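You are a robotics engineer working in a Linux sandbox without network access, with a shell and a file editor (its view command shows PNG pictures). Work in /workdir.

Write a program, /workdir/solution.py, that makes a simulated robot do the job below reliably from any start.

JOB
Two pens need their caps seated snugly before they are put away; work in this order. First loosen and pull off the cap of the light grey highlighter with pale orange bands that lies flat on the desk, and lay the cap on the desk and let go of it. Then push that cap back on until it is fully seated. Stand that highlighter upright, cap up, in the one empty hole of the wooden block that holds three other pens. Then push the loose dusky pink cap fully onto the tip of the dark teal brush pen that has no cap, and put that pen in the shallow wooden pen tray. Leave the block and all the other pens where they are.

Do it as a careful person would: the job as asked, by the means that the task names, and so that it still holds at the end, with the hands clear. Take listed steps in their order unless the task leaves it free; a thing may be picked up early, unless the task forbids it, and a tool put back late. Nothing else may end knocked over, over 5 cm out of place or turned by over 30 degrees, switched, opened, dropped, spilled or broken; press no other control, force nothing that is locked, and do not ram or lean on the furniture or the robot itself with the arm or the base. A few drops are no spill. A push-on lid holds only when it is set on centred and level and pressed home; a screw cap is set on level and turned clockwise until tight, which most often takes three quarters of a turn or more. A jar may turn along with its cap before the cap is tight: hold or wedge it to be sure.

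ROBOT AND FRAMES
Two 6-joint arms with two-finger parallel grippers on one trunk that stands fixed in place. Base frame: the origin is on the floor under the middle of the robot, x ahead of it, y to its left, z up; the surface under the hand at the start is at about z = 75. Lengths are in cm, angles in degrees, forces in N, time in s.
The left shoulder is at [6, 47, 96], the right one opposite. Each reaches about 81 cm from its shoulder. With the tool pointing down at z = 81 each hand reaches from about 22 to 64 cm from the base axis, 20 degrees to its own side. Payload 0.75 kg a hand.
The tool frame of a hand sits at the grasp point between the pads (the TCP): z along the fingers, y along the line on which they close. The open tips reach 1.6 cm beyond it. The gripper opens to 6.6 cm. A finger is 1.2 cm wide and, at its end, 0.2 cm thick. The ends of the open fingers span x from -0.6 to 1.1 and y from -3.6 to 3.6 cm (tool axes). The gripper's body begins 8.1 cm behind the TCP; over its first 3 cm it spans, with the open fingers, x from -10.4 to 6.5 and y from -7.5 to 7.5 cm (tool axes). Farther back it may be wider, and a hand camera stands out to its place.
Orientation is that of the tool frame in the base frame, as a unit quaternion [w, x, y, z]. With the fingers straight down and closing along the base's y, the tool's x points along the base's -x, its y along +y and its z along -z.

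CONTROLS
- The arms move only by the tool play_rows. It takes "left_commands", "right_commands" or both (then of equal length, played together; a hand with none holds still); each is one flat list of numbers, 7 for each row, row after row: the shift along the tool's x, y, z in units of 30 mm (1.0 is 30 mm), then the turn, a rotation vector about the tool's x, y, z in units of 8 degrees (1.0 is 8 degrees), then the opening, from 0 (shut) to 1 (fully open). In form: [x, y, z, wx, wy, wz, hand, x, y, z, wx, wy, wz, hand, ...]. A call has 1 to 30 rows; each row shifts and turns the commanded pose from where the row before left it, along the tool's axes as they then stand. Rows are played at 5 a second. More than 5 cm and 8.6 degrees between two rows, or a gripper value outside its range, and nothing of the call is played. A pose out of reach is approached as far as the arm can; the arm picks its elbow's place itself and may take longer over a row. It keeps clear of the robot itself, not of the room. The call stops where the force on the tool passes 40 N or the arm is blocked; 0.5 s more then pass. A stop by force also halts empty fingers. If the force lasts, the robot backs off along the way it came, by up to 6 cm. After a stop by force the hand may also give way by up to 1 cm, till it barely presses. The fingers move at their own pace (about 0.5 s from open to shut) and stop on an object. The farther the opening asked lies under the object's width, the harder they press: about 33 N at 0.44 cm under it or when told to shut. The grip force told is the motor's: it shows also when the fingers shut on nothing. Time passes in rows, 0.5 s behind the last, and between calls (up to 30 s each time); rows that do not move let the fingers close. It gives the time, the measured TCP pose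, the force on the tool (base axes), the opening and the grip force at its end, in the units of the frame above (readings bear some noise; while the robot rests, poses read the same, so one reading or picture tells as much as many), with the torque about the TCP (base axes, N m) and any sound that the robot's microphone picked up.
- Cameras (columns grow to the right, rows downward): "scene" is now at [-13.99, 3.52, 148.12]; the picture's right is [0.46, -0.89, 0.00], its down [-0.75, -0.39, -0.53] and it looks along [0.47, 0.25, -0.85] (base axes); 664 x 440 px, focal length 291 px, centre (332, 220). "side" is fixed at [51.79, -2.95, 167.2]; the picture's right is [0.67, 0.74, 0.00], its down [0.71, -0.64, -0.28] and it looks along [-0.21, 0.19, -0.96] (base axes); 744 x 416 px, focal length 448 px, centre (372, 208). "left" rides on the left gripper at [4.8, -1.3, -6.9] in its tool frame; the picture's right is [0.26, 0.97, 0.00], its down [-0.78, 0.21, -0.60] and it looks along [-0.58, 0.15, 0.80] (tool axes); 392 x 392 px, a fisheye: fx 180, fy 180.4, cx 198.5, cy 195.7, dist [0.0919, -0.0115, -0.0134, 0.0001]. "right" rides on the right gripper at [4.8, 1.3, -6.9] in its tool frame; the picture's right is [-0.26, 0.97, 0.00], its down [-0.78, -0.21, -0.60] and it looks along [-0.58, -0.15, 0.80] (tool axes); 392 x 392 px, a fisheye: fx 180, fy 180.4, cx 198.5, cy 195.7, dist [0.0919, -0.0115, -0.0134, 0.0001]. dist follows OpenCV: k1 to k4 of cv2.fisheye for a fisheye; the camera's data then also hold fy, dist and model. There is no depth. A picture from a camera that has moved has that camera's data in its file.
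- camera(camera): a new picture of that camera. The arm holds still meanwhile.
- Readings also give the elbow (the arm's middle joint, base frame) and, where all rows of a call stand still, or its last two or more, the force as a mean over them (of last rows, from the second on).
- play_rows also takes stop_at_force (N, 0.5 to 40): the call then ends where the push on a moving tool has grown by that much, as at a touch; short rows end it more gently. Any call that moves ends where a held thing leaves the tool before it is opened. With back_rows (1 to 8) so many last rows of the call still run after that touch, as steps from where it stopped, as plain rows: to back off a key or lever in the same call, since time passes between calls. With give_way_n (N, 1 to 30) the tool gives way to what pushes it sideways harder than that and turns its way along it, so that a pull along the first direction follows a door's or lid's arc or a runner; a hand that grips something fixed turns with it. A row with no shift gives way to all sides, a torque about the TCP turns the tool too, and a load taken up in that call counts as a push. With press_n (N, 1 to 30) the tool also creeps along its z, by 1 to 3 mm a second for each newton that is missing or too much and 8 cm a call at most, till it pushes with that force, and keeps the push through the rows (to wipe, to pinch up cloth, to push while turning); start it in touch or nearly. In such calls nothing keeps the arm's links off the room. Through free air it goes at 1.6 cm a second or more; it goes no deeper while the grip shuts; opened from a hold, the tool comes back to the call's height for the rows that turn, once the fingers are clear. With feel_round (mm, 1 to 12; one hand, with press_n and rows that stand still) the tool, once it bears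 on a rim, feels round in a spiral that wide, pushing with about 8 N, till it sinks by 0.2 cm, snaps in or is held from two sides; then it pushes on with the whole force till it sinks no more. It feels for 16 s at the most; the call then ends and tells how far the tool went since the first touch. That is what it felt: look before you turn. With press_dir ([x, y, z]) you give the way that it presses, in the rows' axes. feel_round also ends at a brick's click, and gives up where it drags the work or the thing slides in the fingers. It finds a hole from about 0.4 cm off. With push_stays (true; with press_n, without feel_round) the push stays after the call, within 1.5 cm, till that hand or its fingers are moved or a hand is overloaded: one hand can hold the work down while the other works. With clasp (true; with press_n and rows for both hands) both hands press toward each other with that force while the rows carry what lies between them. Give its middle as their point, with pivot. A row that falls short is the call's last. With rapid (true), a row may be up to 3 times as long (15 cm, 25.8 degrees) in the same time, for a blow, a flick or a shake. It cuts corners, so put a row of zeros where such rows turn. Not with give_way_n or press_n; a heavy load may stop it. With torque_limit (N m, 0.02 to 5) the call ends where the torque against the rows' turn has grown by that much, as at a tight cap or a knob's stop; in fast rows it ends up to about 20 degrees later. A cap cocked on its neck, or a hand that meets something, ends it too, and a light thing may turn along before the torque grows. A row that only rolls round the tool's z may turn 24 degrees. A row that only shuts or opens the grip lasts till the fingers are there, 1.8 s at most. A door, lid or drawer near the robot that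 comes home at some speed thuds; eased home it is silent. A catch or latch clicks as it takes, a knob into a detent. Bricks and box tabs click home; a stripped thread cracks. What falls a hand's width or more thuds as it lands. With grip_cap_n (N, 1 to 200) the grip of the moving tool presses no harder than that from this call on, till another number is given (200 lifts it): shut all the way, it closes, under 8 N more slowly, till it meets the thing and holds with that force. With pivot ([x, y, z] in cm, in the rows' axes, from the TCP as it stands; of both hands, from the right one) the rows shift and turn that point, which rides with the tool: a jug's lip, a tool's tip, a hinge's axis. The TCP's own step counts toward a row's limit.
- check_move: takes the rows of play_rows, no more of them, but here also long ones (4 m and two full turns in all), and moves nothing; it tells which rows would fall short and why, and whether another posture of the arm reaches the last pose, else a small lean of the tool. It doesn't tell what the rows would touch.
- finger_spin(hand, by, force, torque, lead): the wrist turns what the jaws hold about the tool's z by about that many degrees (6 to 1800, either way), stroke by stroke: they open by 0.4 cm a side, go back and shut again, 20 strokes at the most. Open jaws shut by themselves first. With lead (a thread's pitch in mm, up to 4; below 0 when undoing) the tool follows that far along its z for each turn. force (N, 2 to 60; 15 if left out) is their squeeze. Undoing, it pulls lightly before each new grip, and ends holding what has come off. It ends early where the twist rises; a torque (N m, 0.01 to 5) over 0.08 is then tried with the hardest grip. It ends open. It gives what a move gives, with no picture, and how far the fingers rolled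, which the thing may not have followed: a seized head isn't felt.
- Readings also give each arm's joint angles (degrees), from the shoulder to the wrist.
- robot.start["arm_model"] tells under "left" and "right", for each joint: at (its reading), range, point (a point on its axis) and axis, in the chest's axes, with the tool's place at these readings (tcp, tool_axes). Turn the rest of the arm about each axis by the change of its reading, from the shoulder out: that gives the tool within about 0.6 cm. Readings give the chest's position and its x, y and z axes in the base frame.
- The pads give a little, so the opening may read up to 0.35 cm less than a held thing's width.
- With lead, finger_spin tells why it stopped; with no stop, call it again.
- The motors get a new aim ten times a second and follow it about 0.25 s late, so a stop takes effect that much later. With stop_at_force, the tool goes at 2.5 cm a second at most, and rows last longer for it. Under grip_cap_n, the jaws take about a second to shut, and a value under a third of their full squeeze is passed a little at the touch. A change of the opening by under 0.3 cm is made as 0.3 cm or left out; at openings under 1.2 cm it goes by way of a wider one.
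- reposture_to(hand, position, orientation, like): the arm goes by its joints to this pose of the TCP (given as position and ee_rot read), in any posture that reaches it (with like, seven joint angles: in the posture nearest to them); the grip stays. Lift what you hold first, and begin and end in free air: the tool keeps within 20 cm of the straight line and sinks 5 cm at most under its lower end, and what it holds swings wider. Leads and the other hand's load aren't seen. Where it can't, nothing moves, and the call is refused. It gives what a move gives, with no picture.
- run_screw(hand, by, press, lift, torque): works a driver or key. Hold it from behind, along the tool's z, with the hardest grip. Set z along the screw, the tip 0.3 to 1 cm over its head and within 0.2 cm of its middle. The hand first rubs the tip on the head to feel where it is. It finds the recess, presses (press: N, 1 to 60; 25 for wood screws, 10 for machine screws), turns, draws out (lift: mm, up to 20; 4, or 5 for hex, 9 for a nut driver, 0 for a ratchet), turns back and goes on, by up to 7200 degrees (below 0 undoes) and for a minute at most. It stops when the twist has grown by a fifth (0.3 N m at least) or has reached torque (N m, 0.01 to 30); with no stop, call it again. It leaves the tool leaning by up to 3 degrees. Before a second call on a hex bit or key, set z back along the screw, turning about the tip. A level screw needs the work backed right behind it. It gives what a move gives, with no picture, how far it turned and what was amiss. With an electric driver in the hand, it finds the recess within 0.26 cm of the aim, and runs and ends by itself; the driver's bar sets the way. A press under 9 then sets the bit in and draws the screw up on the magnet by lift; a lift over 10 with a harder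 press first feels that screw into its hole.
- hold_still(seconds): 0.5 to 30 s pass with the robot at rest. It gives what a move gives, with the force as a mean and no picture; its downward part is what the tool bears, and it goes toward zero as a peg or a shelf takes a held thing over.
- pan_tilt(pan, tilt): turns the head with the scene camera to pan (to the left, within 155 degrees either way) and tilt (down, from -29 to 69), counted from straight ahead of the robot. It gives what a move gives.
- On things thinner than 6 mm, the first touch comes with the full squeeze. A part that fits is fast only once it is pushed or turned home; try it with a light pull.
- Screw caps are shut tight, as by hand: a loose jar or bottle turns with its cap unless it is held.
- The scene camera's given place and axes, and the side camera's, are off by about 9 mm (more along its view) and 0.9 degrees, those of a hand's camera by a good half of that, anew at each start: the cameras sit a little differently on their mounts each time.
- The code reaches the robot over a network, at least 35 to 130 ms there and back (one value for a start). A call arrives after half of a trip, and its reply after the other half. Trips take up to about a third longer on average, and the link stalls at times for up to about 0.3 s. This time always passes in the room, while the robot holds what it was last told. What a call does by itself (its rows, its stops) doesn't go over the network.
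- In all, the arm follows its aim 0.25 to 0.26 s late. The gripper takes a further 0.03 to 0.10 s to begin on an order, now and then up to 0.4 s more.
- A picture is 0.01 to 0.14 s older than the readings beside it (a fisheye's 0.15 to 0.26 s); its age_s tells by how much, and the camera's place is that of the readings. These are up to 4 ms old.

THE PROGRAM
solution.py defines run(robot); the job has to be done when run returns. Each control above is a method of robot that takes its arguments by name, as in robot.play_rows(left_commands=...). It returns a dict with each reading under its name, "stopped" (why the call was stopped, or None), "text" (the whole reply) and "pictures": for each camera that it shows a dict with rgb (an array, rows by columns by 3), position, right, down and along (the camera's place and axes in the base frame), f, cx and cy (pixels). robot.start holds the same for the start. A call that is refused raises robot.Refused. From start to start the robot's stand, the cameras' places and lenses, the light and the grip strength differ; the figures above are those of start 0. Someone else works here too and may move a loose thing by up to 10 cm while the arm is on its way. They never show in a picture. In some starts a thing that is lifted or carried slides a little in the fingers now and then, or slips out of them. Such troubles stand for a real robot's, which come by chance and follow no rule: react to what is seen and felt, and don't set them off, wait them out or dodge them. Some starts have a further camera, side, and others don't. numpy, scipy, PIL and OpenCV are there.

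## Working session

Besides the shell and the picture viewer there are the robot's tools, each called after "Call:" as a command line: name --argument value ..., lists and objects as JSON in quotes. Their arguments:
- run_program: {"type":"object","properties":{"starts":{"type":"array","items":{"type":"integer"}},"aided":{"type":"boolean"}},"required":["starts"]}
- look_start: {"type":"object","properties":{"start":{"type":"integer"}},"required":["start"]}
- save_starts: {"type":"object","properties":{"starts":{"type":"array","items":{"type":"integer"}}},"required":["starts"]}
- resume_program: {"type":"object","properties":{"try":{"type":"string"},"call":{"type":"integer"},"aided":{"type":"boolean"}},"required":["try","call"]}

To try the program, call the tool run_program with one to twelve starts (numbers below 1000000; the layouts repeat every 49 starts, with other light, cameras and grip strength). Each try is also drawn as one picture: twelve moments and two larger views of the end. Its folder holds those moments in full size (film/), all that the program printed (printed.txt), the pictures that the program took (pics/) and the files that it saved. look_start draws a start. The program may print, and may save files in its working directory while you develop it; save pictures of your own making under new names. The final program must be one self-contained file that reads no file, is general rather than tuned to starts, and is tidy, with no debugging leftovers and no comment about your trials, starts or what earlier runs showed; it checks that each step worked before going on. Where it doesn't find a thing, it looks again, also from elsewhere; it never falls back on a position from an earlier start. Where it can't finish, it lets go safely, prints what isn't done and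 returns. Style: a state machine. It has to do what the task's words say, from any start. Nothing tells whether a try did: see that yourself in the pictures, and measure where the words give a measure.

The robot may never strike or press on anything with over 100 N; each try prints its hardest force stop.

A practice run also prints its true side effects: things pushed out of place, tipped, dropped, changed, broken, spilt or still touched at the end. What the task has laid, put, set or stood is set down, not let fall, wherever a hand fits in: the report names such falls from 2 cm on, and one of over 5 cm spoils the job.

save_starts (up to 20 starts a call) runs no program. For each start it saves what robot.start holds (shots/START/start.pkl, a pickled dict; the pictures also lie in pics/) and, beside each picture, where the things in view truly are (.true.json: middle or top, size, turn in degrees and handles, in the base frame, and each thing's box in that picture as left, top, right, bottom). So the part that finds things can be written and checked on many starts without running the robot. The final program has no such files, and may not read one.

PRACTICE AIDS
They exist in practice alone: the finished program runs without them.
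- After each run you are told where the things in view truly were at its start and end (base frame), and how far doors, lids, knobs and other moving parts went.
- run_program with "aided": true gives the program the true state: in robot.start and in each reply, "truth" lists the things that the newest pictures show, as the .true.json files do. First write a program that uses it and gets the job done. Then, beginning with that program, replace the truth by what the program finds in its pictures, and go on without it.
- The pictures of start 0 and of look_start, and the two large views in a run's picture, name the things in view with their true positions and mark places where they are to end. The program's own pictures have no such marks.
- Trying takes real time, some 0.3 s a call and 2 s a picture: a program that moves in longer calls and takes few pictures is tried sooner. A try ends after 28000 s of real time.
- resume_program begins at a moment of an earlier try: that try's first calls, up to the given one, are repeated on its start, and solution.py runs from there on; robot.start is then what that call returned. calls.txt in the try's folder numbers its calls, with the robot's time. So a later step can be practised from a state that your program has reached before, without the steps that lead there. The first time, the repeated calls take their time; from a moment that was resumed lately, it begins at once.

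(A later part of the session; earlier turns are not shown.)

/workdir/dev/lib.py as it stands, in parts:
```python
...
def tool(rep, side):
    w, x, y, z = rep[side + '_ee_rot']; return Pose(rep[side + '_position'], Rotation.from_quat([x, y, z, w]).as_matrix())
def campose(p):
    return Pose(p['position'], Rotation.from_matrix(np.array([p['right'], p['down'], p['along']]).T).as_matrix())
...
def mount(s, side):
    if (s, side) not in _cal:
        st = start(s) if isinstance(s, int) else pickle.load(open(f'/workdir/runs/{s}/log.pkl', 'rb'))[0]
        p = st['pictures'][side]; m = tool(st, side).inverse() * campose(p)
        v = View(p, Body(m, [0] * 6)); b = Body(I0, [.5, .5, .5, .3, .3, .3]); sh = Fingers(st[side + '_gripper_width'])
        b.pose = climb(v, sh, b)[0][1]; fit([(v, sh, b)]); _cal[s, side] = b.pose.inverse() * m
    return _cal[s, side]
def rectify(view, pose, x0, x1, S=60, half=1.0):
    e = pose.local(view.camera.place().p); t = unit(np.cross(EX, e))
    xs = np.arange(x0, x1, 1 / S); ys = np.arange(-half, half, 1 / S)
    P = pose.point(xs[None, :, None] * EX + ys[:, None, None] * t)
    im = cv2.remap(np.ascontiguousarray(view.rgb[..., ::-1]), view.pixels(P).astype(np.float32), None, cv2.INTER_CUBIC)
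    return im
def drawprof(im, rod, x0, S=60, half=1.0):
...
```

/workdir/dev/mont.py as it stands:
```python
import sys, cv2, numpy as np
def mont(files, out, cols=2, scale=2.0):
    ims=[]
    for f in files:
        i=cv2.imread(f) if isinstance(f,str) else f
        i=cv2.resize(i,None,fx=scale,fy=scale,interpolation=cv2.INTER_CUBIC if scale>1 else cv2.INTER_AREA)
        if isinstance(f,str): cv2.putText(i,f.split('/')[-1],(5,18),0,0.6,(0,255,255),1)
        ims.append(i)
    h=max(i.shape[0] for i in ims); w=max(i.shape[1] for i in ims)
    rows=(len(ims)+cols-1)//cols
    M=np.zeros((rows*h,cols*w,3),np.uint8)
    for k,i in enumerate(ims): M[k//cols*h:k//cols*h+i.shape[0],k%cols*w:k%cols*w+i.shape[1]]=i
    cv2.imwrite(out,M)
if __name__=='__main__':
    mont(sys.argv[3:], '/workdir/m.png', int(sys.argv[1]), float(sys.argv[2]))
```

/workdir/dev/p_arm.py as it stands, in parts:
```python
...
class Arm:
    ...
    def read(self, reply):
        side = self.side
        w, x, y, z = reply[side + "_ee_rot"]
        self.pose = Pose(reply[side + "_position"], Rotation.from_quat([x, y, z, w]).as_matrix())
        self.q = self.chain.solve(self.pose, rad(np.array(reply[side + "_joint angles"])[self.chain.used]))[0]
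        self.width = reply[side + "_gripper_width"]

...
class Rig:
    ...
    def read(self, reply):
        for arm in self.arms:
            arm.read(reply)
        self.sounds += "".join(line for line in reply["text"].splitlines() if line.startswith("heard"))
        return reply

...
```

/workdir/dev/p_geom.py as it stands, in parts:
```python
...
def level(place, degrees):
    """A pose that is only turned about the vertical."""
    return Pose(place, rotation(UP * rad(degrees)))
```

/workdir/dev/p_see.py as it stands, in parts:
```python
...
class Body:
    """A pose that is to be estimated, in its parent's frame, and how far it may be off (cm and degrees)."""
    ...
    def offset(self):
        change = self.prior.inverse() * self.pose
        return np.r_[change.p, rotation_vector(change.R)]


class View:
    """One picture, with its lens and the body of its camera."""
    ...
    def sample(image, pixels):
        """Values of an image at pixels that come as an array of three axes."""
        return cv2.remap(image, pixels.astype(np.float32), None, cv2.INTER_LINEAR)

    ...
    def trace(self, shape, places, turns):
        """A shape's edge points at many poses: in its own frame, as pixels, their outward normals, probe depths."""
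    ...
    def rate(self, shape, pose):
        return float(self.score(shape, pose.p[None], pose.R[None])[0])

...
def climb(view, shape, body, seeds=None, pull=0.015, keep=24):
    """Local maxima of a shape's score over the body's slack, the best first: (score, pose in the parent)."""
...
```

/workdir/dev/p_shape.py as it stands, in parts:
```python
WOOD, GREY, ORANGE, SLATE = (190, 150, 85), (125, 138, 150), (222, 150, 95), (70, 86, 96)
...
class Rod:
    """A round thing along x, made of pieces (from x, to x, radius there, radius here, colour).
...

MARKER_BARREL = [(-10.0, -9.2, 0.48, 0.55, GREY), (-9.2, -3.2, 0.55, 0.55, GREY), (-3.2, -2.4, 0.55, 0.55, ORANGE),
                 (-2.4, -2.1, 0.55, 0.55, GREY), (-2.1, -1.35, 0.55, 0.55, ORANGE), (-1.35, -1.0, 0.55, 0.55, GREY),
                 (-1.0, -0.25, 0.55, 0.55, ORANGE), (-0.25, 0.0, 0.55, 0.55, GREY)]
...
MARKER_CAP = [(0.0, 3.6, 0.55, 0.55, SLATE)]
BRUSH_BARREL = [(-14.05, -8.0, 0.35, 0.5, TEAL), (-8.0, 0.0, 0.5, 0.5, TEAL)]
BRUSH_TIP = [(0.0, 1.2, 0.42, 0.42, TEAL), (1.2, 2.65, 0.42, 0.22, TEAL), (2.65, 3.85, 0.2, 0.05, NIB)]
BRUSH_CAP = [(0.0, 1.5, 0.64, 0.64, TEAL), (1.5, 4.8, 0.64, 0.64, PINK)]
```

Call:
run_program --starts '[0,1,3,11,16,18]' --aided true

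```text
start 0: the program ran to its end; ended at 156 s after 56 calls; force stops 0; side effects: none; picture: runs/010_start0/film.png
truly, at the start (base frame, cm): apricot highlighter middle [54.2, -3.0, 75.6], turned -90.0 degrees; marker stand's hole top [52.0, 4.1, 75.4], turned -90.0 degrees; rose brush pen middle [54.1, 23.0, 75.5], turned -90.0 degrees; pen tray top [33.0, 26.0, 75.5], turned -90.0 degrees; blush highlighter cap middle [51.9, 6.7, 87.2], turned 0.0 degrees; sepia fineliner cap middle [51.9, 9.3, 87.2], turned 0.0 degrees; black fineliner cap middle [51.9, 11.9, 87.2], turned 0.0 degrees; rose pen cap middle [35.6, 7.0, 75.6], turned -90.0 degrees; blush highlighter middle [52.0, 6.7, 81.6], turned 0.0 degrees; sepia fineliner middle [52.0, 9.3, 81.6], turned 0.0 degrees; black fineliner middle [52.0, 11.9, 81.6], turned 0.0 degrees; marker stand middle [52.0, 8.0, 77.9], turned -90.0 degrees; misspelt label middle [49.5, -14.0, 75.0], turned -66.0 degrees; eraser middle [25.0, -18.0, 75.6], turned -90.0 degrees; label printer's power key middle [56.6, -13.4, 78.8], slid to -0.0 (shut 0.0, open 0.2); brick brush pen middle [32.5, 24.3, 76.0], turned -90.0 degrees
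truly, at the end (base frame, cm): apricot highlighter middle [54.2, -3.0, 75.6], turned -90.0 degrees; marker stand's hole top [52.0, 4.1, 75.4], turned -90.0 degrees; rose brush pen middle [54.1, 23.0, 75.5], turned -90.0 degrees; pen tray top [33.0, 26.0, 75.5], turned -90.0 degrees; blush highlighter cap middle [51.9, 6.7, 87.2], turned 0.0 degrees; sepia fineliner cap middle [51.9, 9.3, 87.2], turned 0.0 degrees; blush highlighter middle [52.0, 6.7, 81.6], turned 0.0 degrees; black fineliner cap middle [51.9, 11.9, 87.2], turned 0.0 degrees; sepia fineliner middle [52.0, 9.3, 81.6], turned 0.0 degrees; black fineliner middle [52.0, 11.9, 81.6], turned 0.0 degrees; marker stand middle [52.0, 8.0, 77.9], turned -90.0 degrees; apricot highlighter cap middle [59.8, -2.9, 75.6], turned -90.0 degrees; rose pen cap middle [35.6, 7.0, 75.6], turned -90.0 degrees; label printer's power key middle [56.6, -13.4, 78.8], slid to -0.0 (shut 0.0, open 0.2); misspelt label middle [49.5, -14.0, 75.0], turned -66.0 degrees; label printer middle [61.0, -16.0, 76.8], turned -90.0 degrees
truly, parts that move: label printer's power key slides from 0 (shut) to 2 (open) mm: -0 at the start, -0 to -0 on the way, -0 at the end; print key slides from 0 (shut) to 2 (open) mm: -0 at the start, -0 to -0 on the way, -0 at the end

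start 1: the program ran to its end; ended at 132 s after 52 calls; force stops 0; side effects: none; picture: runs/010_start1/film.png
truly, at the start (base frame, cm): apricot highlighter middle [54.2, -13.0, 75.6], turned -90.0 degrees; marker stand's hole top [52.0, -5.9, 75.4], turned -90.0 degrees; rose brush pen middle [54.0, 13.0, 75.5], turned -90.0 degrees; pen tray top [33.0, 16.0, 75.5], turned -90.0 degrees; black fineliner cap middle [51.9, 1.9, 87.2], turned 0.0 degrees; brick brush pen middle [32.5, 14.3, 76.0], turned -90.0 degrees; mist brush pen middle [32.7, 16.3, 76.0], turned -90.0 degrees; cocoa brush pen middle [32.6, 18.4, 76.0], turned -90.0 degrees; sky brush pen middle [32.5, 20.4, 76.0], turned -90.0 degrees; pen tray middle [33.0, 16.0, 75.8], turned -90.0 degrees; sepia fineliner cap middle [51.9, -0.7, 87.2], turned 0.0 degrees; brick pen cap middle [40.0, 14.3, 76.1], turned -90.0 degrees; plum brush pen middle [32.7, 22.5, 76.0], turned -90.0 degrees; mist pen cap middle [40.2, 16.3, 76.1], turned -90.0 degrees; cocoa pen cap middle [40.1, 18.4, 76.1], turned -90.0 degrees; sky pen cap middle [40.0, 20.4, 76.1], turned -90.0 degrees
truly, at the end (base frame, cm): apricot highlighter middle [54.2, -13.0, 75.6], turned -90.0 degrees; marker stand's hole top [52.0, -5.9, 75.4], turned -90.0 degrees; rose brush pen middle [54.0, 13.0, 75.5], turned -90.0 degrees; pen tray top [33.0, 16.0, 75.5], turned -90.0 degrees; blush highlighter cap middle [51.9, -3.3, 87.2], turned 0.0 degrees; sepia fineliner cap middle [51.9, -0.7, 87.2], turned 0.0 degrees; blush highlighter middle [52.0, -3.3, 81.6], turned 0.0 degrees; black fineliner cap middle [51.9, 1.9, 87.2], turned 0.0 degrees; sepia fineliner middle [52.0, -0.7, 81.6], turned 0.0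 degrees; black fineliner middle [52.0, 1.9, 81.6], turned 0.0 degrees; marker stand middle [52.0, -2.0, 77.9], turned -90.0 degrees; rose pen cap middle [35.6, -3.0, 75.6], turned -90.0 degrees; apricot highlighter cap middle [59.8, -12.9, 75.6], turned -90.0 degrees; label printer's power key middle [56.6, -23.4, 78.8], slid to -0.0 (shut 0.0, open 0.2); brick pen cap middle [40.0, 14.3, 76.1], turned -90.0 degrees; misspelt label middle [49.5, -24.0, 75.0], turned -66.0 degrees
truly, parts that move: label printer's power key slides from 0 (shut) to 2 (open) mm: -0 at the start, -0 to -0 on the way, -0 at the end; print key slides from 0 (shut) to 2 (open) mm: -0 at the start, -0 to -0 on the way, -0 at the end; cassette flap turns from 0 (shut) to 110 (open) degrees: -0 at the start, -0 to -0 on the way, -0 at the end

start 3: the program ran to its end; ended at 156 s after 56 calls; force stops 0; side effects: none; picture: runs/010_start3/film.png
truly, at the start (base frame, cm): apricot highlighter middle [54.2, -3.0, 75.6], turned -90.0 degrees; marker stand's hole top [52.0, 4.1, 75.4], turned -90.0 degrees; rose brush pen middle [54.1, 23.0, 75.5], turned -90.0 degrees; pen tray top [33.0, 26.0, 75.5], turned -90.0 degrees; cocoa pen cap middle [40.1, 28.4, 76.1], turned -90.0 degrees; sky pen cap middle [40.0, 30.4, 76.1], turned -90.0 degrees; mist pen cap middle [40.2, 26.3, 76.1], turned -90.0 degrees; plum pen cap middle [40.2, 32.5, 76.1], turned -90.0 degrees; cocoa brush pen middle [32.6, 28.4, 76.0], turned -90.0 degrees; sky brush pen middle [32.5, 30.4, 76.0], turned -90.0 degrees; brick pen cap middle [40.0, 24.3, 76.1], turned -90.0 degrees; mist brush pen middle [32.7, 26.3, 76.0], turned -90.0 degrees; plum brush pen middle [32.7, 32.5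, 76.0], turned -90.0 degrees; coral pen cap middle [40.1, 34.5, 76.1], turned -90.0 degrees; brick brush pen middle [32.5, 24.3, 76.0], turned -90.0 degrees; pen tray middle [33.0, 26.0, 75.8], turned -90.0 degrees
truly, at the end (base frame, cm): apricot highlighter middle [54.2, -3.0, 75.6], turned -90.0 degrees; marker stand's hole top [52.0, 4.1, 75.4], turned -90.0 degrees; rose brush pen middle [54.1, 23.0, 75.5], turned -90.0 degrees; pen tray top [33.0, 26.0, 75.5], turned -90.0 degrees; blush highlighter cap middle [51.9, 6.7, 87.2], turned 0.0 degrees; sepia fineliner cap middle [51.9, 9.3, 87.2], turned 0.0 degrees; blush highlighter middle [52.0, 6.7, 81.6], turned 0.0 degrees; black fineliner cap middle [51.9, 11.9, 87.2], turned 0.0 degrees; sepia fineliner middle [52.0, 9.3, 81.6], turned 0.0 degrees; marker stand middle [52.0, 8.0, 77.9], turned -90.0 degrees; black fineliner middle [52.0, 11.9, 81.6], turned 0.0 degrees; apricot highlighter cap middle [59.8, -2.9, 75.6], turned -90.0 degrees; label printer's power key middle [56.6, -13.4, 78.8], slid to -0.0 (shut 0.0, open 0.2); rose pen cap middle [35.6, 7.0, 75.6], turned -90.0 degrees; misspelt label middle [49.5, -14.0, 75.0], turned -66.0 degrees; print key middle [56.6, -18.2, 78.8], slid to -0.0 (shut 0.0, open 0.2)
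truly, parts that move: print key slides from 0 (shut) to 2 (open) mm: -0 at the start, -0 to -0 on the way, -0 at the end; label printer's power key slides from 0 (shut) to 2 (open) mm: -0 at the start, -0 to -0 on the way, -0 at the end

start 11: the program ran to its end; ended at 155 s after 56 calls; force stops 0; side effects: none; picture: runs/010_start11/film.png
truly, at the start (base frame, cm): apricot highlighter middle [54.2, -8.0, 75.6], turned -90.0 degrees; marker stand's hole top [52.0, -0.9, 75.4], turned -90.0 degrees; rose brush pen middle [54.0, 18.0, 75.5], turned -90.0 degrees; pen tray top [33.0, 21.0, 75.5], turned -90.0 degrees; plum pen cap middle [40.2, 27.5, 76.1], turned -90.0 degrees; sky pen cap middle [40.0, 25.4, 76.1], turned -90.0 degrees; coral pen cap middle [40.1, 29.5, 76.1], turned -90.0 degrees; cocoa pen cap middle [40.1, 23.4, 76.1], turned -90.0 degrees; moss pen cap middle [40.0, 31.6, 76.1], turned -90.0 degrees; mist pen cap middle [40.2, 21.3, 76.1], turned -90.0 degrees; brick pen cap middle [40.0, 19.3, 76.1], turned -90.0 degrees; plum brush pen middle [32.7, 27.5, 76.0], turned -90.0 degrees; sky brush pen middle [32.5, 25.4, 76.0], turned -90.0 degrees; coral brush pen middle [32.6, 29.5, 76.0], turned -90.0 degrees; cocoa brush pen middle [32.6, 23.4, 76.0], turned -90.0 degrees; black fineliner cap middle [51.9, 6.9, 87.2], turned 0.0 degrees
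truly, at the end (base frame, cm): apricot highlighter middle [54.2, -8.0, 75.6], turned -90.0 degrees; marker stand's hole top [52.0, -0.9, 75.4], turned -90.0 degrees; rose brush pen middle [54.0, 18.0, 75.5], turned -90.0 degrees; pen tray top [33.0, 21.0, 75.5], turned -90.0 degrees; blush highlighter cap middle [51.9, 1.7, 87.2], turned 0.0 degrees; sepia fineliner cap middle [51.9, 4.3, 87.2], turned 0.0 degrees; blush highlighter middle [52.0, 1.7, 81.6], turned 0.0 degrees; black fineliner cap middle [51.9, 6.9, 87.2], turned 0.0 degrees; sepia fineliner middle [52.0, 4.3, 81.6], turned 0.0 degrees; marker stand middle [52.0, 3.0, 77.9], turned -90.0 degrees; black fineliner middle [52.0, 6.9, 81.6], turned 0.0 degrees; apricot highlighter cap middle [59.8, -7.9, 75.6], turned -90.0 degrees; rose pen cap middle [35.6, 2.0, 75.6], turned -90.0 degrees; label printer's power key middle [56.6, -18.4, 78.8], slid to -0.0 (shut 0.0, open 0.2); misspelt label middle [49.5, -19.0, 75.0], turned -66.0 degrees; label printer middle [61.0, -21.0, 76.8], turned -90.0 degrees
truly, parts that move: print key slides from 0 (shut) to 2 (open) mm: -0 at the start, -0 to -0 on the way, -0 at the end; label printer's power key slides from 0 (shut) to 2 (open) mm: -0 at the start, -0 to -0 on the way, -0 at the end

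start 16: the program ran to its end; ended at 129 s after 52 calls; force stops 0; side effects: none; picture: runs/010_start16/film.png
truly, at the start (base frame, cm): apricot highlighter middle [54.2, -13.0, 75.6], turned -90.0 degrees; marker stand's hole top [52.0, -5.9, 75.4], turned -90.0 degrees; rose brush pen middle [54.0, 13.0, 75.5], turned -90.0 degrees; pen tray top [33.0, 16.0, 75.5], turned -90.0 degrees; blush highlighter cap middle [51.9, -3.3, 87.2], turned 0.0 degrees; sepia fineliner cap middle [51.9, -0.7, 87.2], turned 0.0 degrees; black fineliner cap middle [51.9, 1.9, 87.2], turned 0.0 degrees; blush highlighter middle [52.0, -3.3, 81.6], turned 0.0 degrees; rose pen cap middle [35.6, -3.0, 75.6], turned -90.0 degrees; sepia fineliner middle [52.0, -0.7, 81.6], turned 0.0 degrees; black fineliner middle [52.0, 1.9, 81.6], turned 0.0 degrees; marker stand middle [52.0, -2.0, 77.9], turned -90.0 degrees; brick brush pen middle [32.5, 14.3, 76.0], turned -90.0 degrees; misspelt label middle [49.5, -24.0, 75.0], turned -66.0 degrees; mist brush pen middle [32.7, 16.3, 76.0], turned -90.0 degrees; cocoa brush pen middle [32.6, 18.4, 76.0], turned -90.0 degrees
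truly, at the end (base frame, cm): apricot highlighter middle [54.2, -13.0, 75.6], turned -90.0 degrees; marker stand's hole top [52.0, -5.9, 75.4], turned -90.0 degrees; rose brush pen middle [54.0, 13.0, 75.5], turned -90.0 degrees; pen tray top [33.0, 16.0, 75.5], turned -90.0 degrees; blush highlighter cap middle [51.9, -3.3, 87.2], turned 0.0 degrees; sepia fineliner cap middle [51.9, -0.7, 87.2], turned 0.0 degrees; black fineliner cap middle [51.9, 1.9, 87.2], turned 0.0 degrees; blush highlighter middle [52.0, -3.3, 81.6], turned 0.0 degrees; sepia fineliner middle [52.0, -0.7, 81.6], turned 0.0 degrees; black fineliner middle [52.0, 1.9, 81.6], turned 0.0 degrees; marker stand middle [52.0, -2.0, 77.9], turned -90.0 degrees; rose pen cap middle [35.6, -3.0, 75.6], turned -90.0 degrees; apricot highlighter cap middle [59.8, -12.9, 75.6], turned -90.0 degrees; label printer's power key middle [56.6, -23.4, 78.8], slid to -0.0 (shut 0.0, open 0.2); brick pen cap middle [40.0, 14.3, 76.1], turned -90.0 degrees; misspelt label middle [49.5, -24.0, 75.0], turned -66.0 degrees
truly, parts that move: label printer's power key slides from 0 (shut) to 2 (open) mm: -0 at the start, -0 to -0 on the way, -0 at the end; print key slides from 0 (shut) to 2 (open) mm: -0 at the start, -0 to -0 on the way, -0 at the end; cassette flap turns from 0 (shut) to 110 (open) degrees: -0 at the start, -0 to -0 on the way, -0 at the end

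start 18: the program ran to its end; ended at 151 s after 56 calls; force stops 0; side effects: none; picture: runs/010_start18/film.png
truly, at the start (base frame, cm): apricot highlighter middle [54.2, -3.0, 75.6], turned -90.0 degrees; marker stand's hole top [52.0, 4.1, 75.4], turned -90.0 degrees; rose brush pen middle [54.0, 23.0, 75.5], turned -90.0 degrees; pen tray top [33.0, 26.0, 75.5], turned -90.0 degrees; plum pen cap middle [40.2, 32.5, 76.1], turned -90.0 degrees; sky pen cap middle [40.0, 30.4, 76.1], turned -90.0 degrees; coral pen cap middle [40.1, 34.5, 76.1], turned -90.0 degrees; cocoa pen cap middle [40.1, 28.4, 76.1], turned -90.0 degrees; moss pen cap middle [40.0, 36.6, 76.1], turned -90.0 degrees; mist pen cap middle [40.2, 26.3, 76.1], turned -90.0 degrees; brick pen cap middle [40.0, 24.3, 76.1], turned -90.0 degrees; blush highlighter cap middle [51.9, 6.7, 87.2], turned 0.0 degrees; black fineliner cap middle [51.9, 11.9, 87.2], turned 0.0 degrees; plum brush pen middle [32.7, 32.5, 76.0], turned -90.0 degrees; sky brush pen middle [32.5, 30.4, 76.0], turned -90.0 degrees; coral brush pen middle [32.6, 34.5, 76.0], turned -90.0 degrees
truly, at the end (base frame, cm): apricot highlighter middle [54.2, -3.0, 75.6], turned -90.0 degrees; marker stand's hole top [52.0, 4.1, 75.4], turned -90.0 degrees; rose brush pen middle [54.0, 23.0, 75.5], turned -90.0 degrees; pen tray top [33.0, 26.0, 75.5], turned -90.0 degrees; blush highlighter cap middle [51.9, 6.7, 87.2], turned 0.0 degrees; sepia fineliner cap middle [51.9, 9.3, 87.2], turned 0.0 degrees; black fineliner cap middle [51.9, 11.9, 87.2], turned 0.0 degrees; blush highlighter middle [52.0, 6.7, 81.6], turned 0.0 degrees; sepia fineliner middle [52.0, 9.3, 81.6], turned 0.0 degrees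; black fineliner middle [52.0, 11.9, 81.6], turned 0.0 degrees; marker stand middle [52.0, 8.0, 77.9], turned -90.0 degrees; apricot highlighter cap middle [59.8, -2.9, 75.6], turned -90.0 degrees; rose pen cap middle [35.6, 7.0, 75.6], turned -90.0 degrees; label printer's power key middle [56.6, -13.4, 78.8], slid to -0.0 (shut 0.0, open 0.2); misspelt label middle [49.5, -14.0, 75.0], turned -66.0 degrees; print key middle [56.6, -18.2, 78.8], slid to -0.0 (shut 0.0, open 0.2)
truly, parts that move: print key slides from 0 (shut) to 2 (open) mm: -0 at the start, -0 to -0 on the way, -0 at the end; label printer's power key slides from 0 (shut) to 2 (open) mm: -0 at the start, -0 to -0 on the way, -0 at the end; cassette flap turns from 0 (shut) to 110 (open) degrees: -0 at the start, -0 to -0 on the way, -0 at the end
```

```bash
cd /workdir; ls runs; tail -n 8 runs/01[0-9]_*/log.txt | cut -c1-200
```

```text
003_start0
004_start0
004_start1
005_start2
006_start2
007_start2
008_start2
009_start2
010_start0
010_start1
010_start11
010_start16
010_start18
010_start3
==> runs/010_start0/log.txt <==
left look 36.238084904921585 [45.19  4.69 91.7 ]

==> runs/010_start1/log.txt <==
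left look 27.013412050615862 [42.27 -3.05 87.74]

==> runs/010_start11/log.txt <==
left look 30.99184091582406 [45.56  0.61 91.86]

==> runs/010_start16/log.txt <==
left look 27.1119852225123 [42.33 -3.04 87.72]

==> runs/010_start18/log.txt <==
left look 36.37847651143025 [45.17  4.77 91.72]

==> runs/010_start3/log.txt <==
left look 36.326972065804625 [45.14  4.7  91.66]
```

```bash
cd /workdir/dev; cat >> lib.py <<'E'
def tagged(folder):
    st, log = pickle.load(open(f'/workdir/runs/{folder}/log.pkl', 'rb')); last = st; out = {}
    for n, name, kw, rep in log:
        if 'left_position' in rep: last = rep
        if name == 'camera': out[kw.get('tag', n), kw['camera']] = (rep['pictures'][kw['camera']], last)
    return out
E
python3 - <<'E'
from lib import *
T=tagged('010_start11'); print(list(T))
ims=[np.ascontiguousarray(p['rgb'][...,::-1]) for k,(p,l) in T.items() if k[1]!='scene']
mont(ims,'/workdir/m.png',5,1.0)
E
```

```text
[('scene', 'scene'), ('survey', 'right'), ('survey', 'left'), ('marker9', 'right'), ('marker3.5', 'right'), ('pink9', 'right'), ('pink3.5', 'right'), ('brush9', 'left'), ('brush3.5', 'left'), ('tray10', 'left'), ('tray4', 'left'), ('other15', 'left'), ('hole0', 'right'), ('hole1', 'right'), ('hole1', 'left')]
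```

View /workdir/m.png

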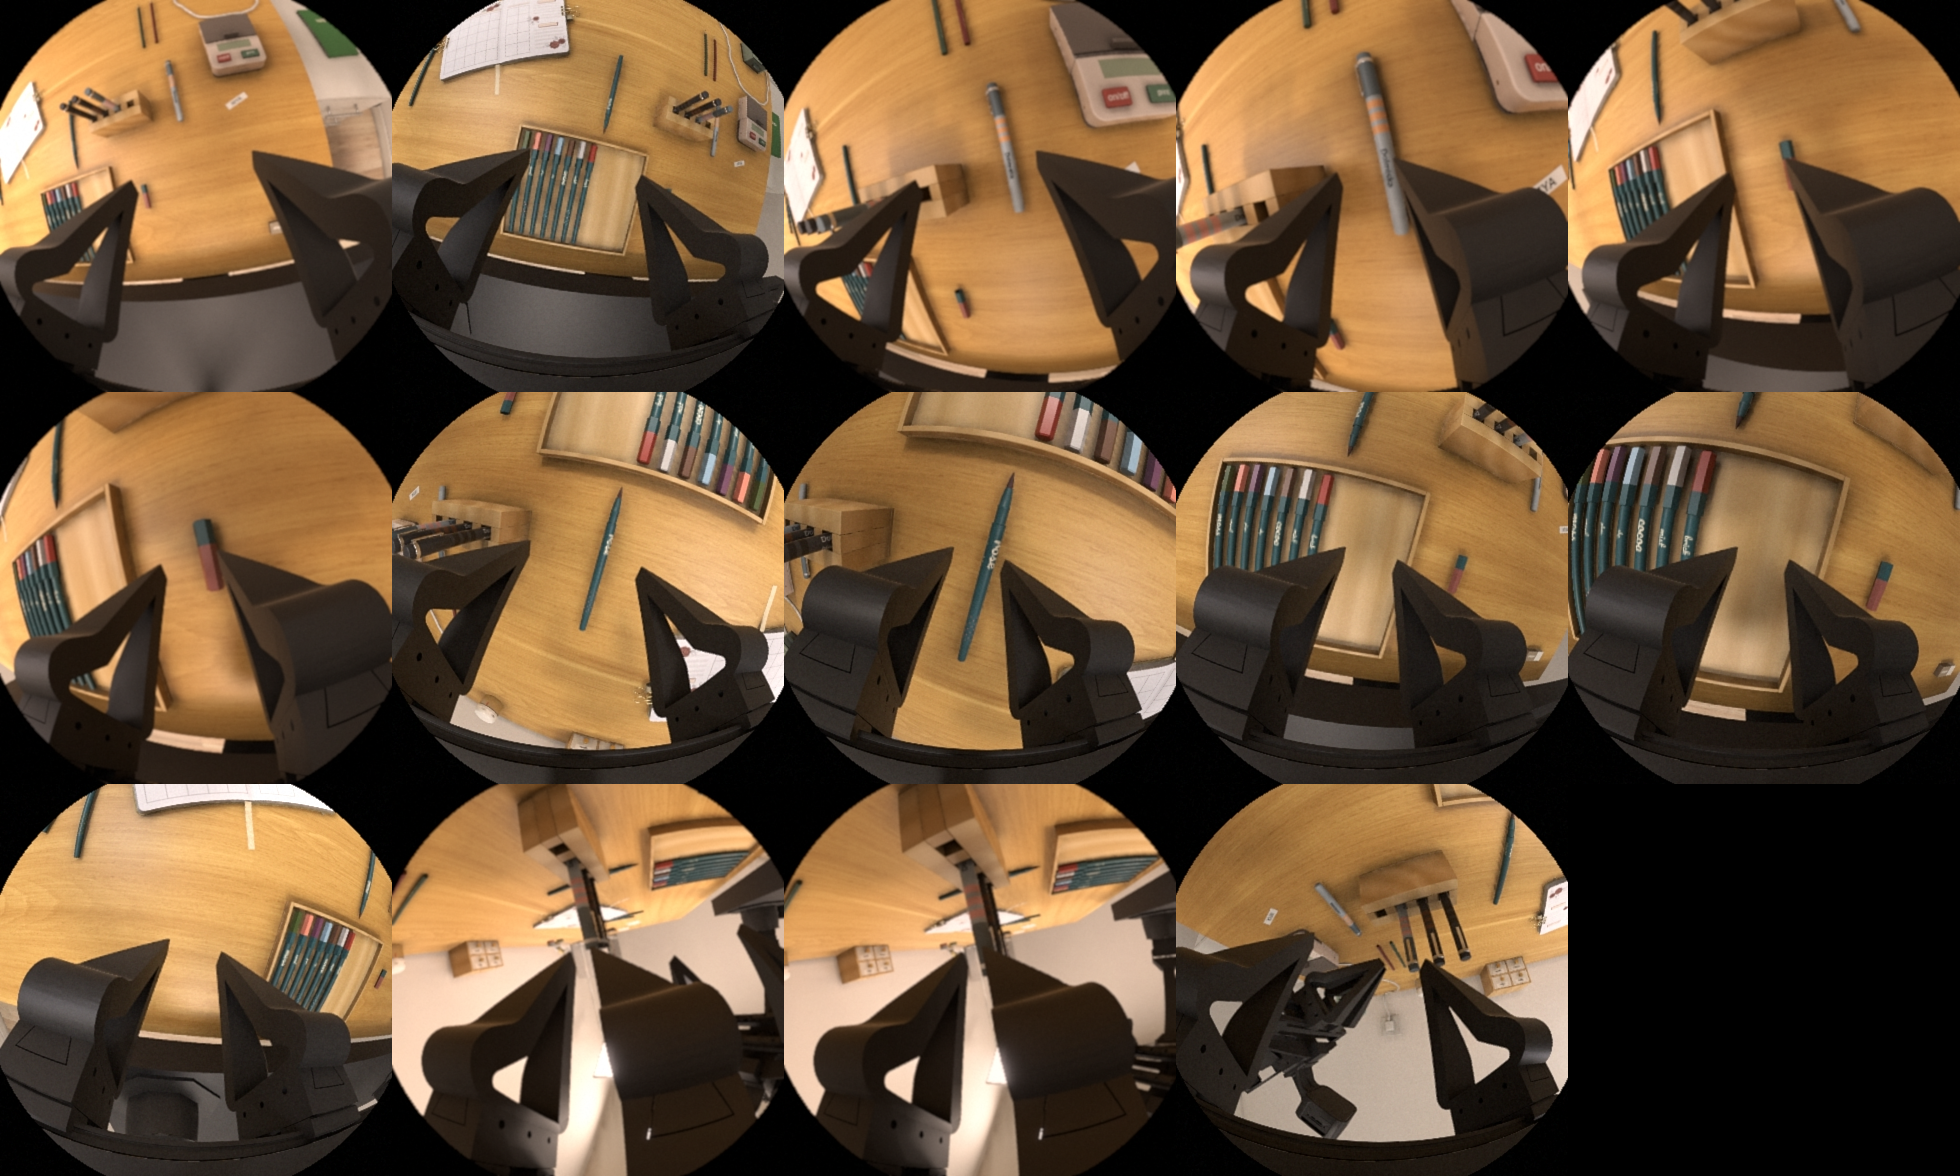

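```bash
cd /workdir/dev; python3 - <<'E'
from lib import *
ims=[]
for s in (0,1,3,18):
    T=tagged(f'010_start{s}')
    for k,(x,y,w) in ((('hole1','right'),(110,0,150)),(('hole1','left'),(160,55,150)),(('tray4','left'),(130,20,200)),(('survey','right'),(40,40,150))):
        im=np.ascontiguousarray(T[k][0]['rgb'][y:y+w,x:x+w,::-1]); ims.append(cv2.resize(im,(450,450),interpolation=cv2.INTER_CUBIC))
mont(ims,'/workdir/m.png',4,1.0)
E
```

```text
(no output)
```

View /workdir/m.png

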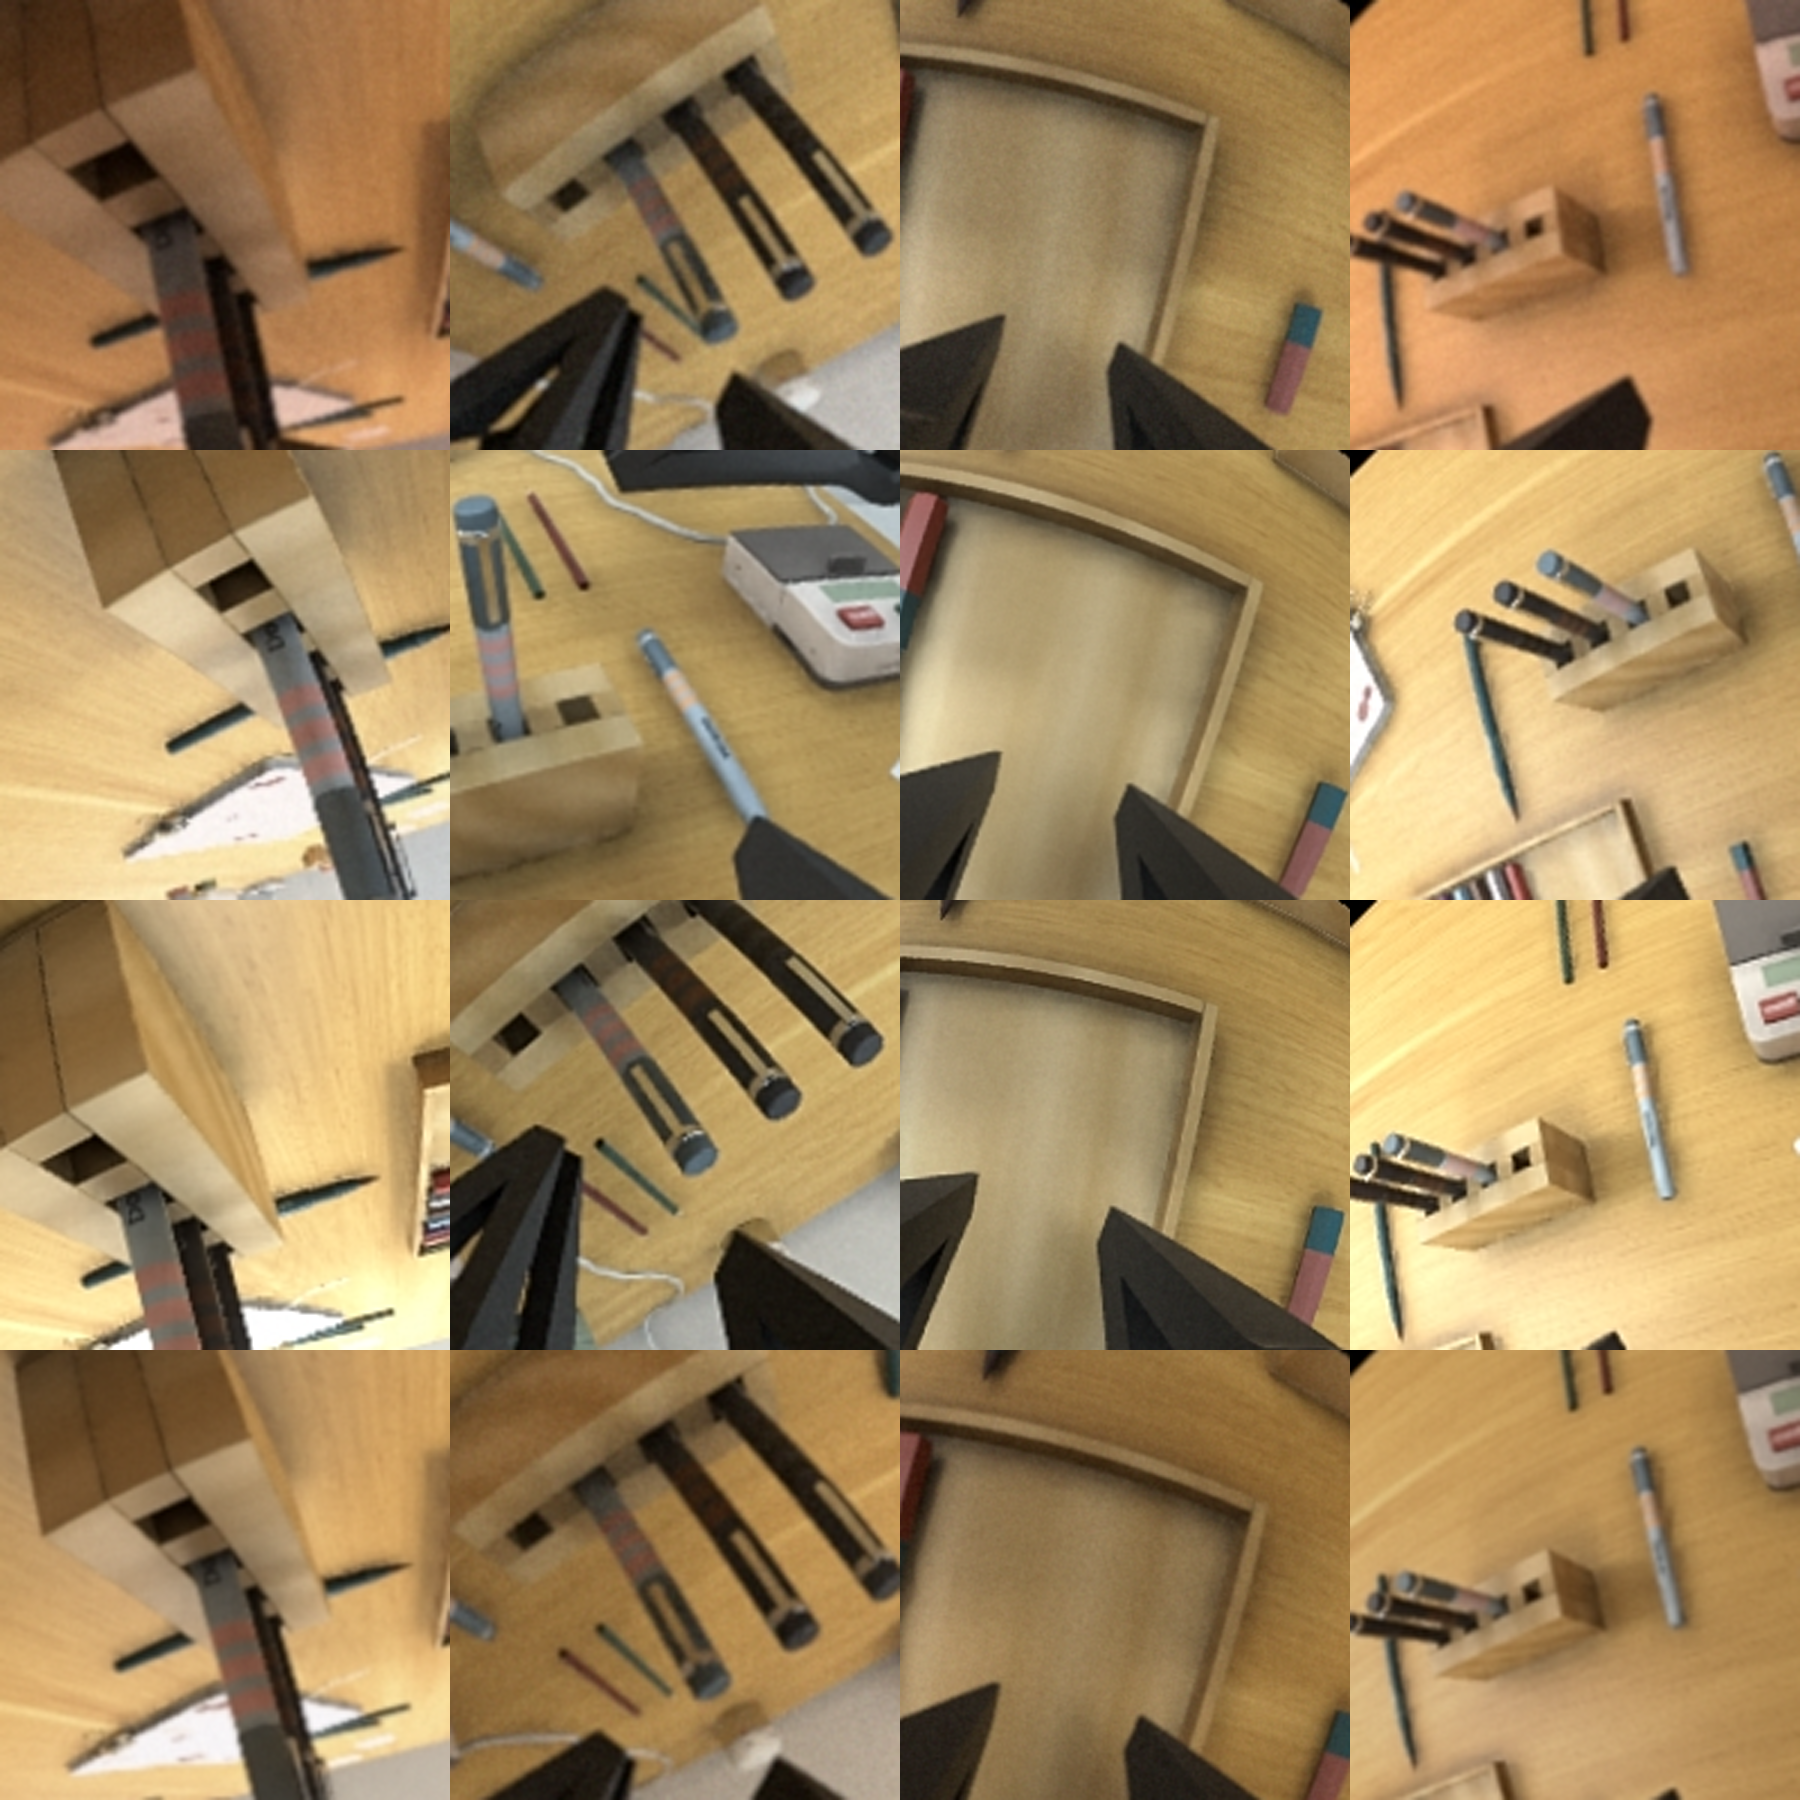

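```bash
cd /workdir/dev; python3 - <<'E'
s=open('p_shape.py').read()
a=s.index('MARKER_BARREL =')
s=s[:a]+'''MARKER_BARREL = [(-10.0, -9.4, 0.48, 0.54, GREY), (-9.4, -2.75, 0.54, 0.55, GREY), (-2.75, -2.13, 0.55, 0.55, ORANGE),
                 (-2.13, -1.81, 0.55, 0.55, GREY), (-1.81, -1.19, 0.55, 0.55, ORANGE), (-1.19, -0.87, 0.55, 0.55, GREY),
                 (-0.87, -0.25, 0.55, 0.55, ORANGE), (-0.25, 0.0, 0.55, 0.55, GREY)]
MARKER_TIP = [(0.0, 0.9, 0.44, 0.42, GREY), (0.9, 1.75, 0.42, 0.27, GREY), (1.75, 2.35, 0.18, 0.18, WOOD)]
MARKER_CAP = [(0.0, 3.6, 0.55, 0.55, SLATE)]
'''+s[s.index('BRUSH_BARREL ='):]
open('p_shape.py','w').write(s)
E
cat > t2.py <<'E'
from lib import *
MW=Rod('w',MARKER_BARREL+MARKER_CAP); BB=Rod('b',BRUSH_BARREL+BRUSH_TIP); PC=Rod('p',BRUSH_CAP)
class Len:
    def __init__(s,r): s.__dict__.update(r.__dict__); s.edges=r.edges
    def likeness(s,step): return np.clip((step*s.contrast).sum(-1)/(s.contrast**2).sum(-1)*1.5,0,1)
SH={0:0,1:-10,3:0,11:-5,16:-10,18:0}
rect={'marker':[],'brush':[],'pink':[]}; stats={}
for s in SH:
    T=tagged(f'010_start{s}')
    for name,rod,pose,side in (('marker',MW,level([58,-3+SH[s],75.55],0),'right'),('brush',BB,level([48.95,23+SH[s],75.5],180),'left'),('pink',PC,level([38,7+SH[s],75.6],180),'right')):
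        for tag,c in ((name+'9',side),(name+'3.5',side),('survey',side),('scene','scene')):
            p,last=T[tag,c]
            cam=tool(last,c)*mount(s,c) if c!='scene' else campose(p)
            v=View(p,Body(cam,[0]*6)); b=Body(pose,[1.5,1.5,1,0,4,3] if c!='scene' else [2,2,0,0,0,3])
            sh=Len(rod); r=climb(v,sh,b,pull=.005); b.pose=r[0][1]; fit([(v,sh,b)])
            _,px,n,d=v.trace(rod,b.pose.p[None],b.pose.R[None])
            step=(v.sample(v.features,px-n*d[...,None])-v.sample(v.features,px+n*d[...,None]))[0]
            for e in np.unique(rod.contrast,axis=0):
                m=(rod.contrast==e).all(1)
                stats.setdefault((name,tuple(e.round(2).tolist()),'near' if tag[-1] in '95' else tag),[]).append(np.median(step[m],0))
            if c!='scene' and name!='pink': print(s,tag,name,round(v.rate(sh,b.pose),2),round(v.rate(rod,b.pose),2),b.pose.p-pose.p,np.degrees(b.offset()[4:]))
            if tag.endswith('3.5') and s in (0,1,3,16) and name!='marker' : rect[name].append(drawprof(rectify(v,b.pose,rod.back-.5,rod.front+.5,90),rod,rod.back-.5,90))
for k in sorted(stats): a=np.array(stats[k]); print(k,a.mean(0),a.std(0))
B=np.vstack(rect['brush']); P=np.vstack([np.hstack(rect['pink'][:2]),np.hstack(rect['pink'][2:])]); P=np.pad(P,((0,0),(0,B.shape[1]-P.shape[1]),(0,0)))
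cv2.imwrite('/workdir/m.png',np.vstack([B,P]))
E
python3 t2.py > t2.out; grep -v survey t2.out | head -26; tail -33 t2.out
```

```text
0 marker9 marker 0.82 0.4 [-0.28  0.41 -0.01] [-0.21 -1.75]
0 marker3.5 marker 0.86 0.41 [-0.26 -0.04  0.06] [-0.14 -2.04]
0 brush9 brush 0.8 0.47 [-0.79  0.82 -0.35] [-2.6   1.45]
0 brush3.5 brush 0.88 0.57 [-0.53  0.33 -0.4 ] [-2.3   1.23]
1 marker9 marker 0.83 0.42 [0.3  0.87 0.34] [-3.72  5.05]
1 marker3.5 marker 0.86 0.45 [-0.24  1.48  0.29] [-3.67  5.81]
1 brush9 brush 0.84 0.53 [-0.08  0.58 -0.04] [-1.07 -2.63]
1 brush3.5 brush 0.9 0.59 [-0.1   0.3  -0.19] [ 0.15 -2.84]
3 marker9 marker 0.82 0.39 [-0.27  0.96  0.15] [-0.79  0.71]
3 marker3.5 marker 0.85 0.4 [-0.27  0.54  0.22] [-0.88  0.28]
3 brush9 brush 0.87 0.57 [ 0.03 -0.69  0.41] [-0.68  2.52]
3 brush3.5 brush 0.92 0.62 [ 0.16 -0.33  0.39] [-0.48  2.98]
11 marker9 marker 0.8 0.39 [-0.03 -0.12 -0.24] [ 0.44 -0.33]
11 marker3.5 marker 0.8 0.39 [ 0.12 -0.22 -0.19] [ 0.04 -0.68]
11 brush9 brush 0.84 0.52 [0.12 0.02 0.09] [-0.25  0.43]
11 brush3.5 brush 0.89 0.6 [ 0.07 -0.02  0.03] [0.21 0.43]
16 marker9 marker 0.82 0.4 [ 0.21  0.14 -0.25] [-2.16  0.62]
16 marker3.5 marker 0.86 0.43 [-0.04  0.6  -0.23] [-1.99  1.3 ]
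16 brush9 brush 0.87 0.58 [ 0.28 -0.02  0.1 ] [-0.35 -1.72]
16 brush3.5 brush 0.91 0.61 [0.11 0.   0.05] [ 0.79 -1.81]
18 marker9 marker 0.78 0.37 [0.26 1.03 0.24] [-2.75  0.73]
18 marker3.5 marker 0.86 0.44 [-0.17  0.93  0.24] [-3.32  0.33]
18 brush9 brush 0.82 0.49 [ 0.2 -0.6  0.4] [-0.01 -1.26]
18 brush3.5 brush 0.9 0.59 [ 0.2  -0.26  0.17] [ 1.24 -0.88]
('brush', (-1.1200000047683716, 0.1599999964237213, -0.05999999865889549), 'near') [-0.58  0.18  0.09] [0.05 0.02 0.03]
('brush', (-1.1200000047683716, 0.1599999964237213, -0.05999999865889549), 'scene') [-0.16  0.19  0.01] [0.07 0.03 0.03]
18 brush9 brush 0.82 0.49 [ 0.2 -0.6  0.4] [-0.01 -1.26]
18 brush3.5 brush 0.9 0.59 [ 0.2  -0.26  0.17] [ 1.24 -0.88]
18 survey brush 0.48 0.11 [-1.47 -0.46 -0.57] [-2.88 -1.52]
('brush', (-1.1200000047683716, 0.1599999964237213, -0.05999999865889549), 'near') [-0.58  0.18  0.09] [0.05 0.02 0.03]
('brush', (-1.1200000047683716, 0.1599999964237213, -0.05999999865889549), 'scene') [-0.16  0.19  0.01] [0.07 0.03 0.03]
('brush', (-1.1200000047683716, 0.1599999964237213, -0.05999999865889549), 'survey') [-0.23  0.15  0.04] [0.04 0.03 0.03]
('brush', (-0.9399999976158142, 0.5600000023841858, -0.3700000047683716), 'near') [-0.62  0.45 -0.14] [0.05 0.03 0.01]
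('brush', (-0.9399999976158142, 0.5600000023841858, -0.3700000047683716), 'scene') [-0.25  0.21 -0.23] [0.09 0.05 0.02]
('brush', (-0.9399999976158142, 0.5600000023841858, -0.3700000047683716), 'survey') [-0.37  0.28 -0.14] [0.04 0.02 0.02]
('brush', (0.1899999976158142, 0.4000000059604645, -0.3100000023841858), 'near') [ 0.03  0.11 -0.17] [0.01 0.03 0.03]
('brush', (0.1899999976158142, 0.4000000059604645, -0.3100000023841858), 'scene') [ 0.02 -0.01 -0.08] [0.01 0.01 0.02]
('brush', (0.1899999976158142, 0.4000000059604645, -0.3100000023841858), 'survey') [ 0.01  0.   -0.07] [0.01 0.01 0.03]
('marker', (-0.5899999737739563, 0.47999998927116394, -0.029999999329447746), 'near') [-0.27  0.22  0.03] [0.06 0.04 0.01]
('marker', (-0.5899999737739563, 0.47999998927116394, -0.029999999329447746), 'scene') [-0.    0.04  0.07] [0.03 0.02 0.02]
('marker', (-0.5899999737739563, 0.47999998927116394, -0.029999999329447746), 'survey') [-0.03  0.03  0.03] [0.01 0.01 0.  ]
('marker', (-0.5099999904632568, 0.6000000238418579, -0.1899999976158142), 'near') [-0.3   0.34  0.03] [0.01 0.03 0.03]
('marker', (-0.5099999904632568, 0.6000000238418579, -0.1899999976158142), 'scene') [-0.2   0.27 -0.05] [0.03 0.03 0.01]
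('marker', (-0.5099999904632568, 0.6000000238418579, -0.1899999976158142), 'survey') [-0.19  0.24  0.  ] [0.01 0.01 0.03]
('marker', (-0.4000000059604645, 0.5799999833106995, 0.009999999776482582), 'near') [-0.3   0.38  0.19] [0.01 0.02 0.01]
('marker', (-0.4000000059604645, 0.5799999833106995, 0.009999999776482582), 'scene') [-0.23  0.31  0.12] [0.01 0.02 0.01]
('marker', (-0.4000000059604645, 0.5799999833106995, 0.009999999776482582), 'survey') [-0.21  0.25  0.12] [0.01 0.01 0.01]
('marker', (0.5899999737739563, -0.47999998927116394, 0.029999999329447746), 'near') [ 0.21 -0.16 -0.01] [0.06 0.04 0.01]
('marker', (0.5899999737739563, -0.47999998927116394, 0.029999999329447746), 'scene') [0.02 0.02 0.08] [0.01 0.02 0.03]
('marker', (0.5899999737739563, -0.47999998927116394, 0.029999999329447746), 'survey') [0.01 0.   0.04] [0.01 0.01 0.  ]
('pink', (-1.2400000095367432, 0.07999999821186066, -0.1599999964237213), 'near') [-0.5   0.06 -0.08] [0.08 0.02 0.04]
('pink', (-1.2400000095367432, 0.07999999821186066, -0.1599999964237213), 'scene') [-0.33 -0.04 -0.12] [0.07 0.02 0.03]
('pink', (-1.2400000095367432, 0.07999999821186066, -0.1599999964237213), 'survey') [-0.21  0.01 -0.04] [0.15 0.03 0.03]
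('pink', (-0.9399999976158142, 0.5600000023841858, -0.3700000047683716), 'near') [-0.44  0.31 -0.19] [0.02 0.02 0.03]
('pink', (-0.9399999976158142, 0.5600000023841858, -0.3700000047683716), 'scene') [-0.25  0.23 -0.22] [0.07 0.02 0.02]
('pink', (-0.9399999976158142, 0.5600000023841858, -0.3700000047683716), 'survey') [-0.12  0.09 -0.15] [0.1  0.07 0.07]
('pink', (0.3100000023841858, 0.47999998927116394, -0.2199999988079071), 'near') [ 0.16  0.23 -0.09] [0.07 0.04 0.03]
('pink', (0.3100000023841858, 0.47999998927116394, -0.2199999988079071), 'scene') [ 0.16  0.21 -0.11] [0.02 0.01 0.02]
('pink', (0.3100000023841858, 0.47999998927116394, -0.2199999988079071), 'survey') [ 0.05  0.07 -0.06] [0.04 0.06 0.04]
```

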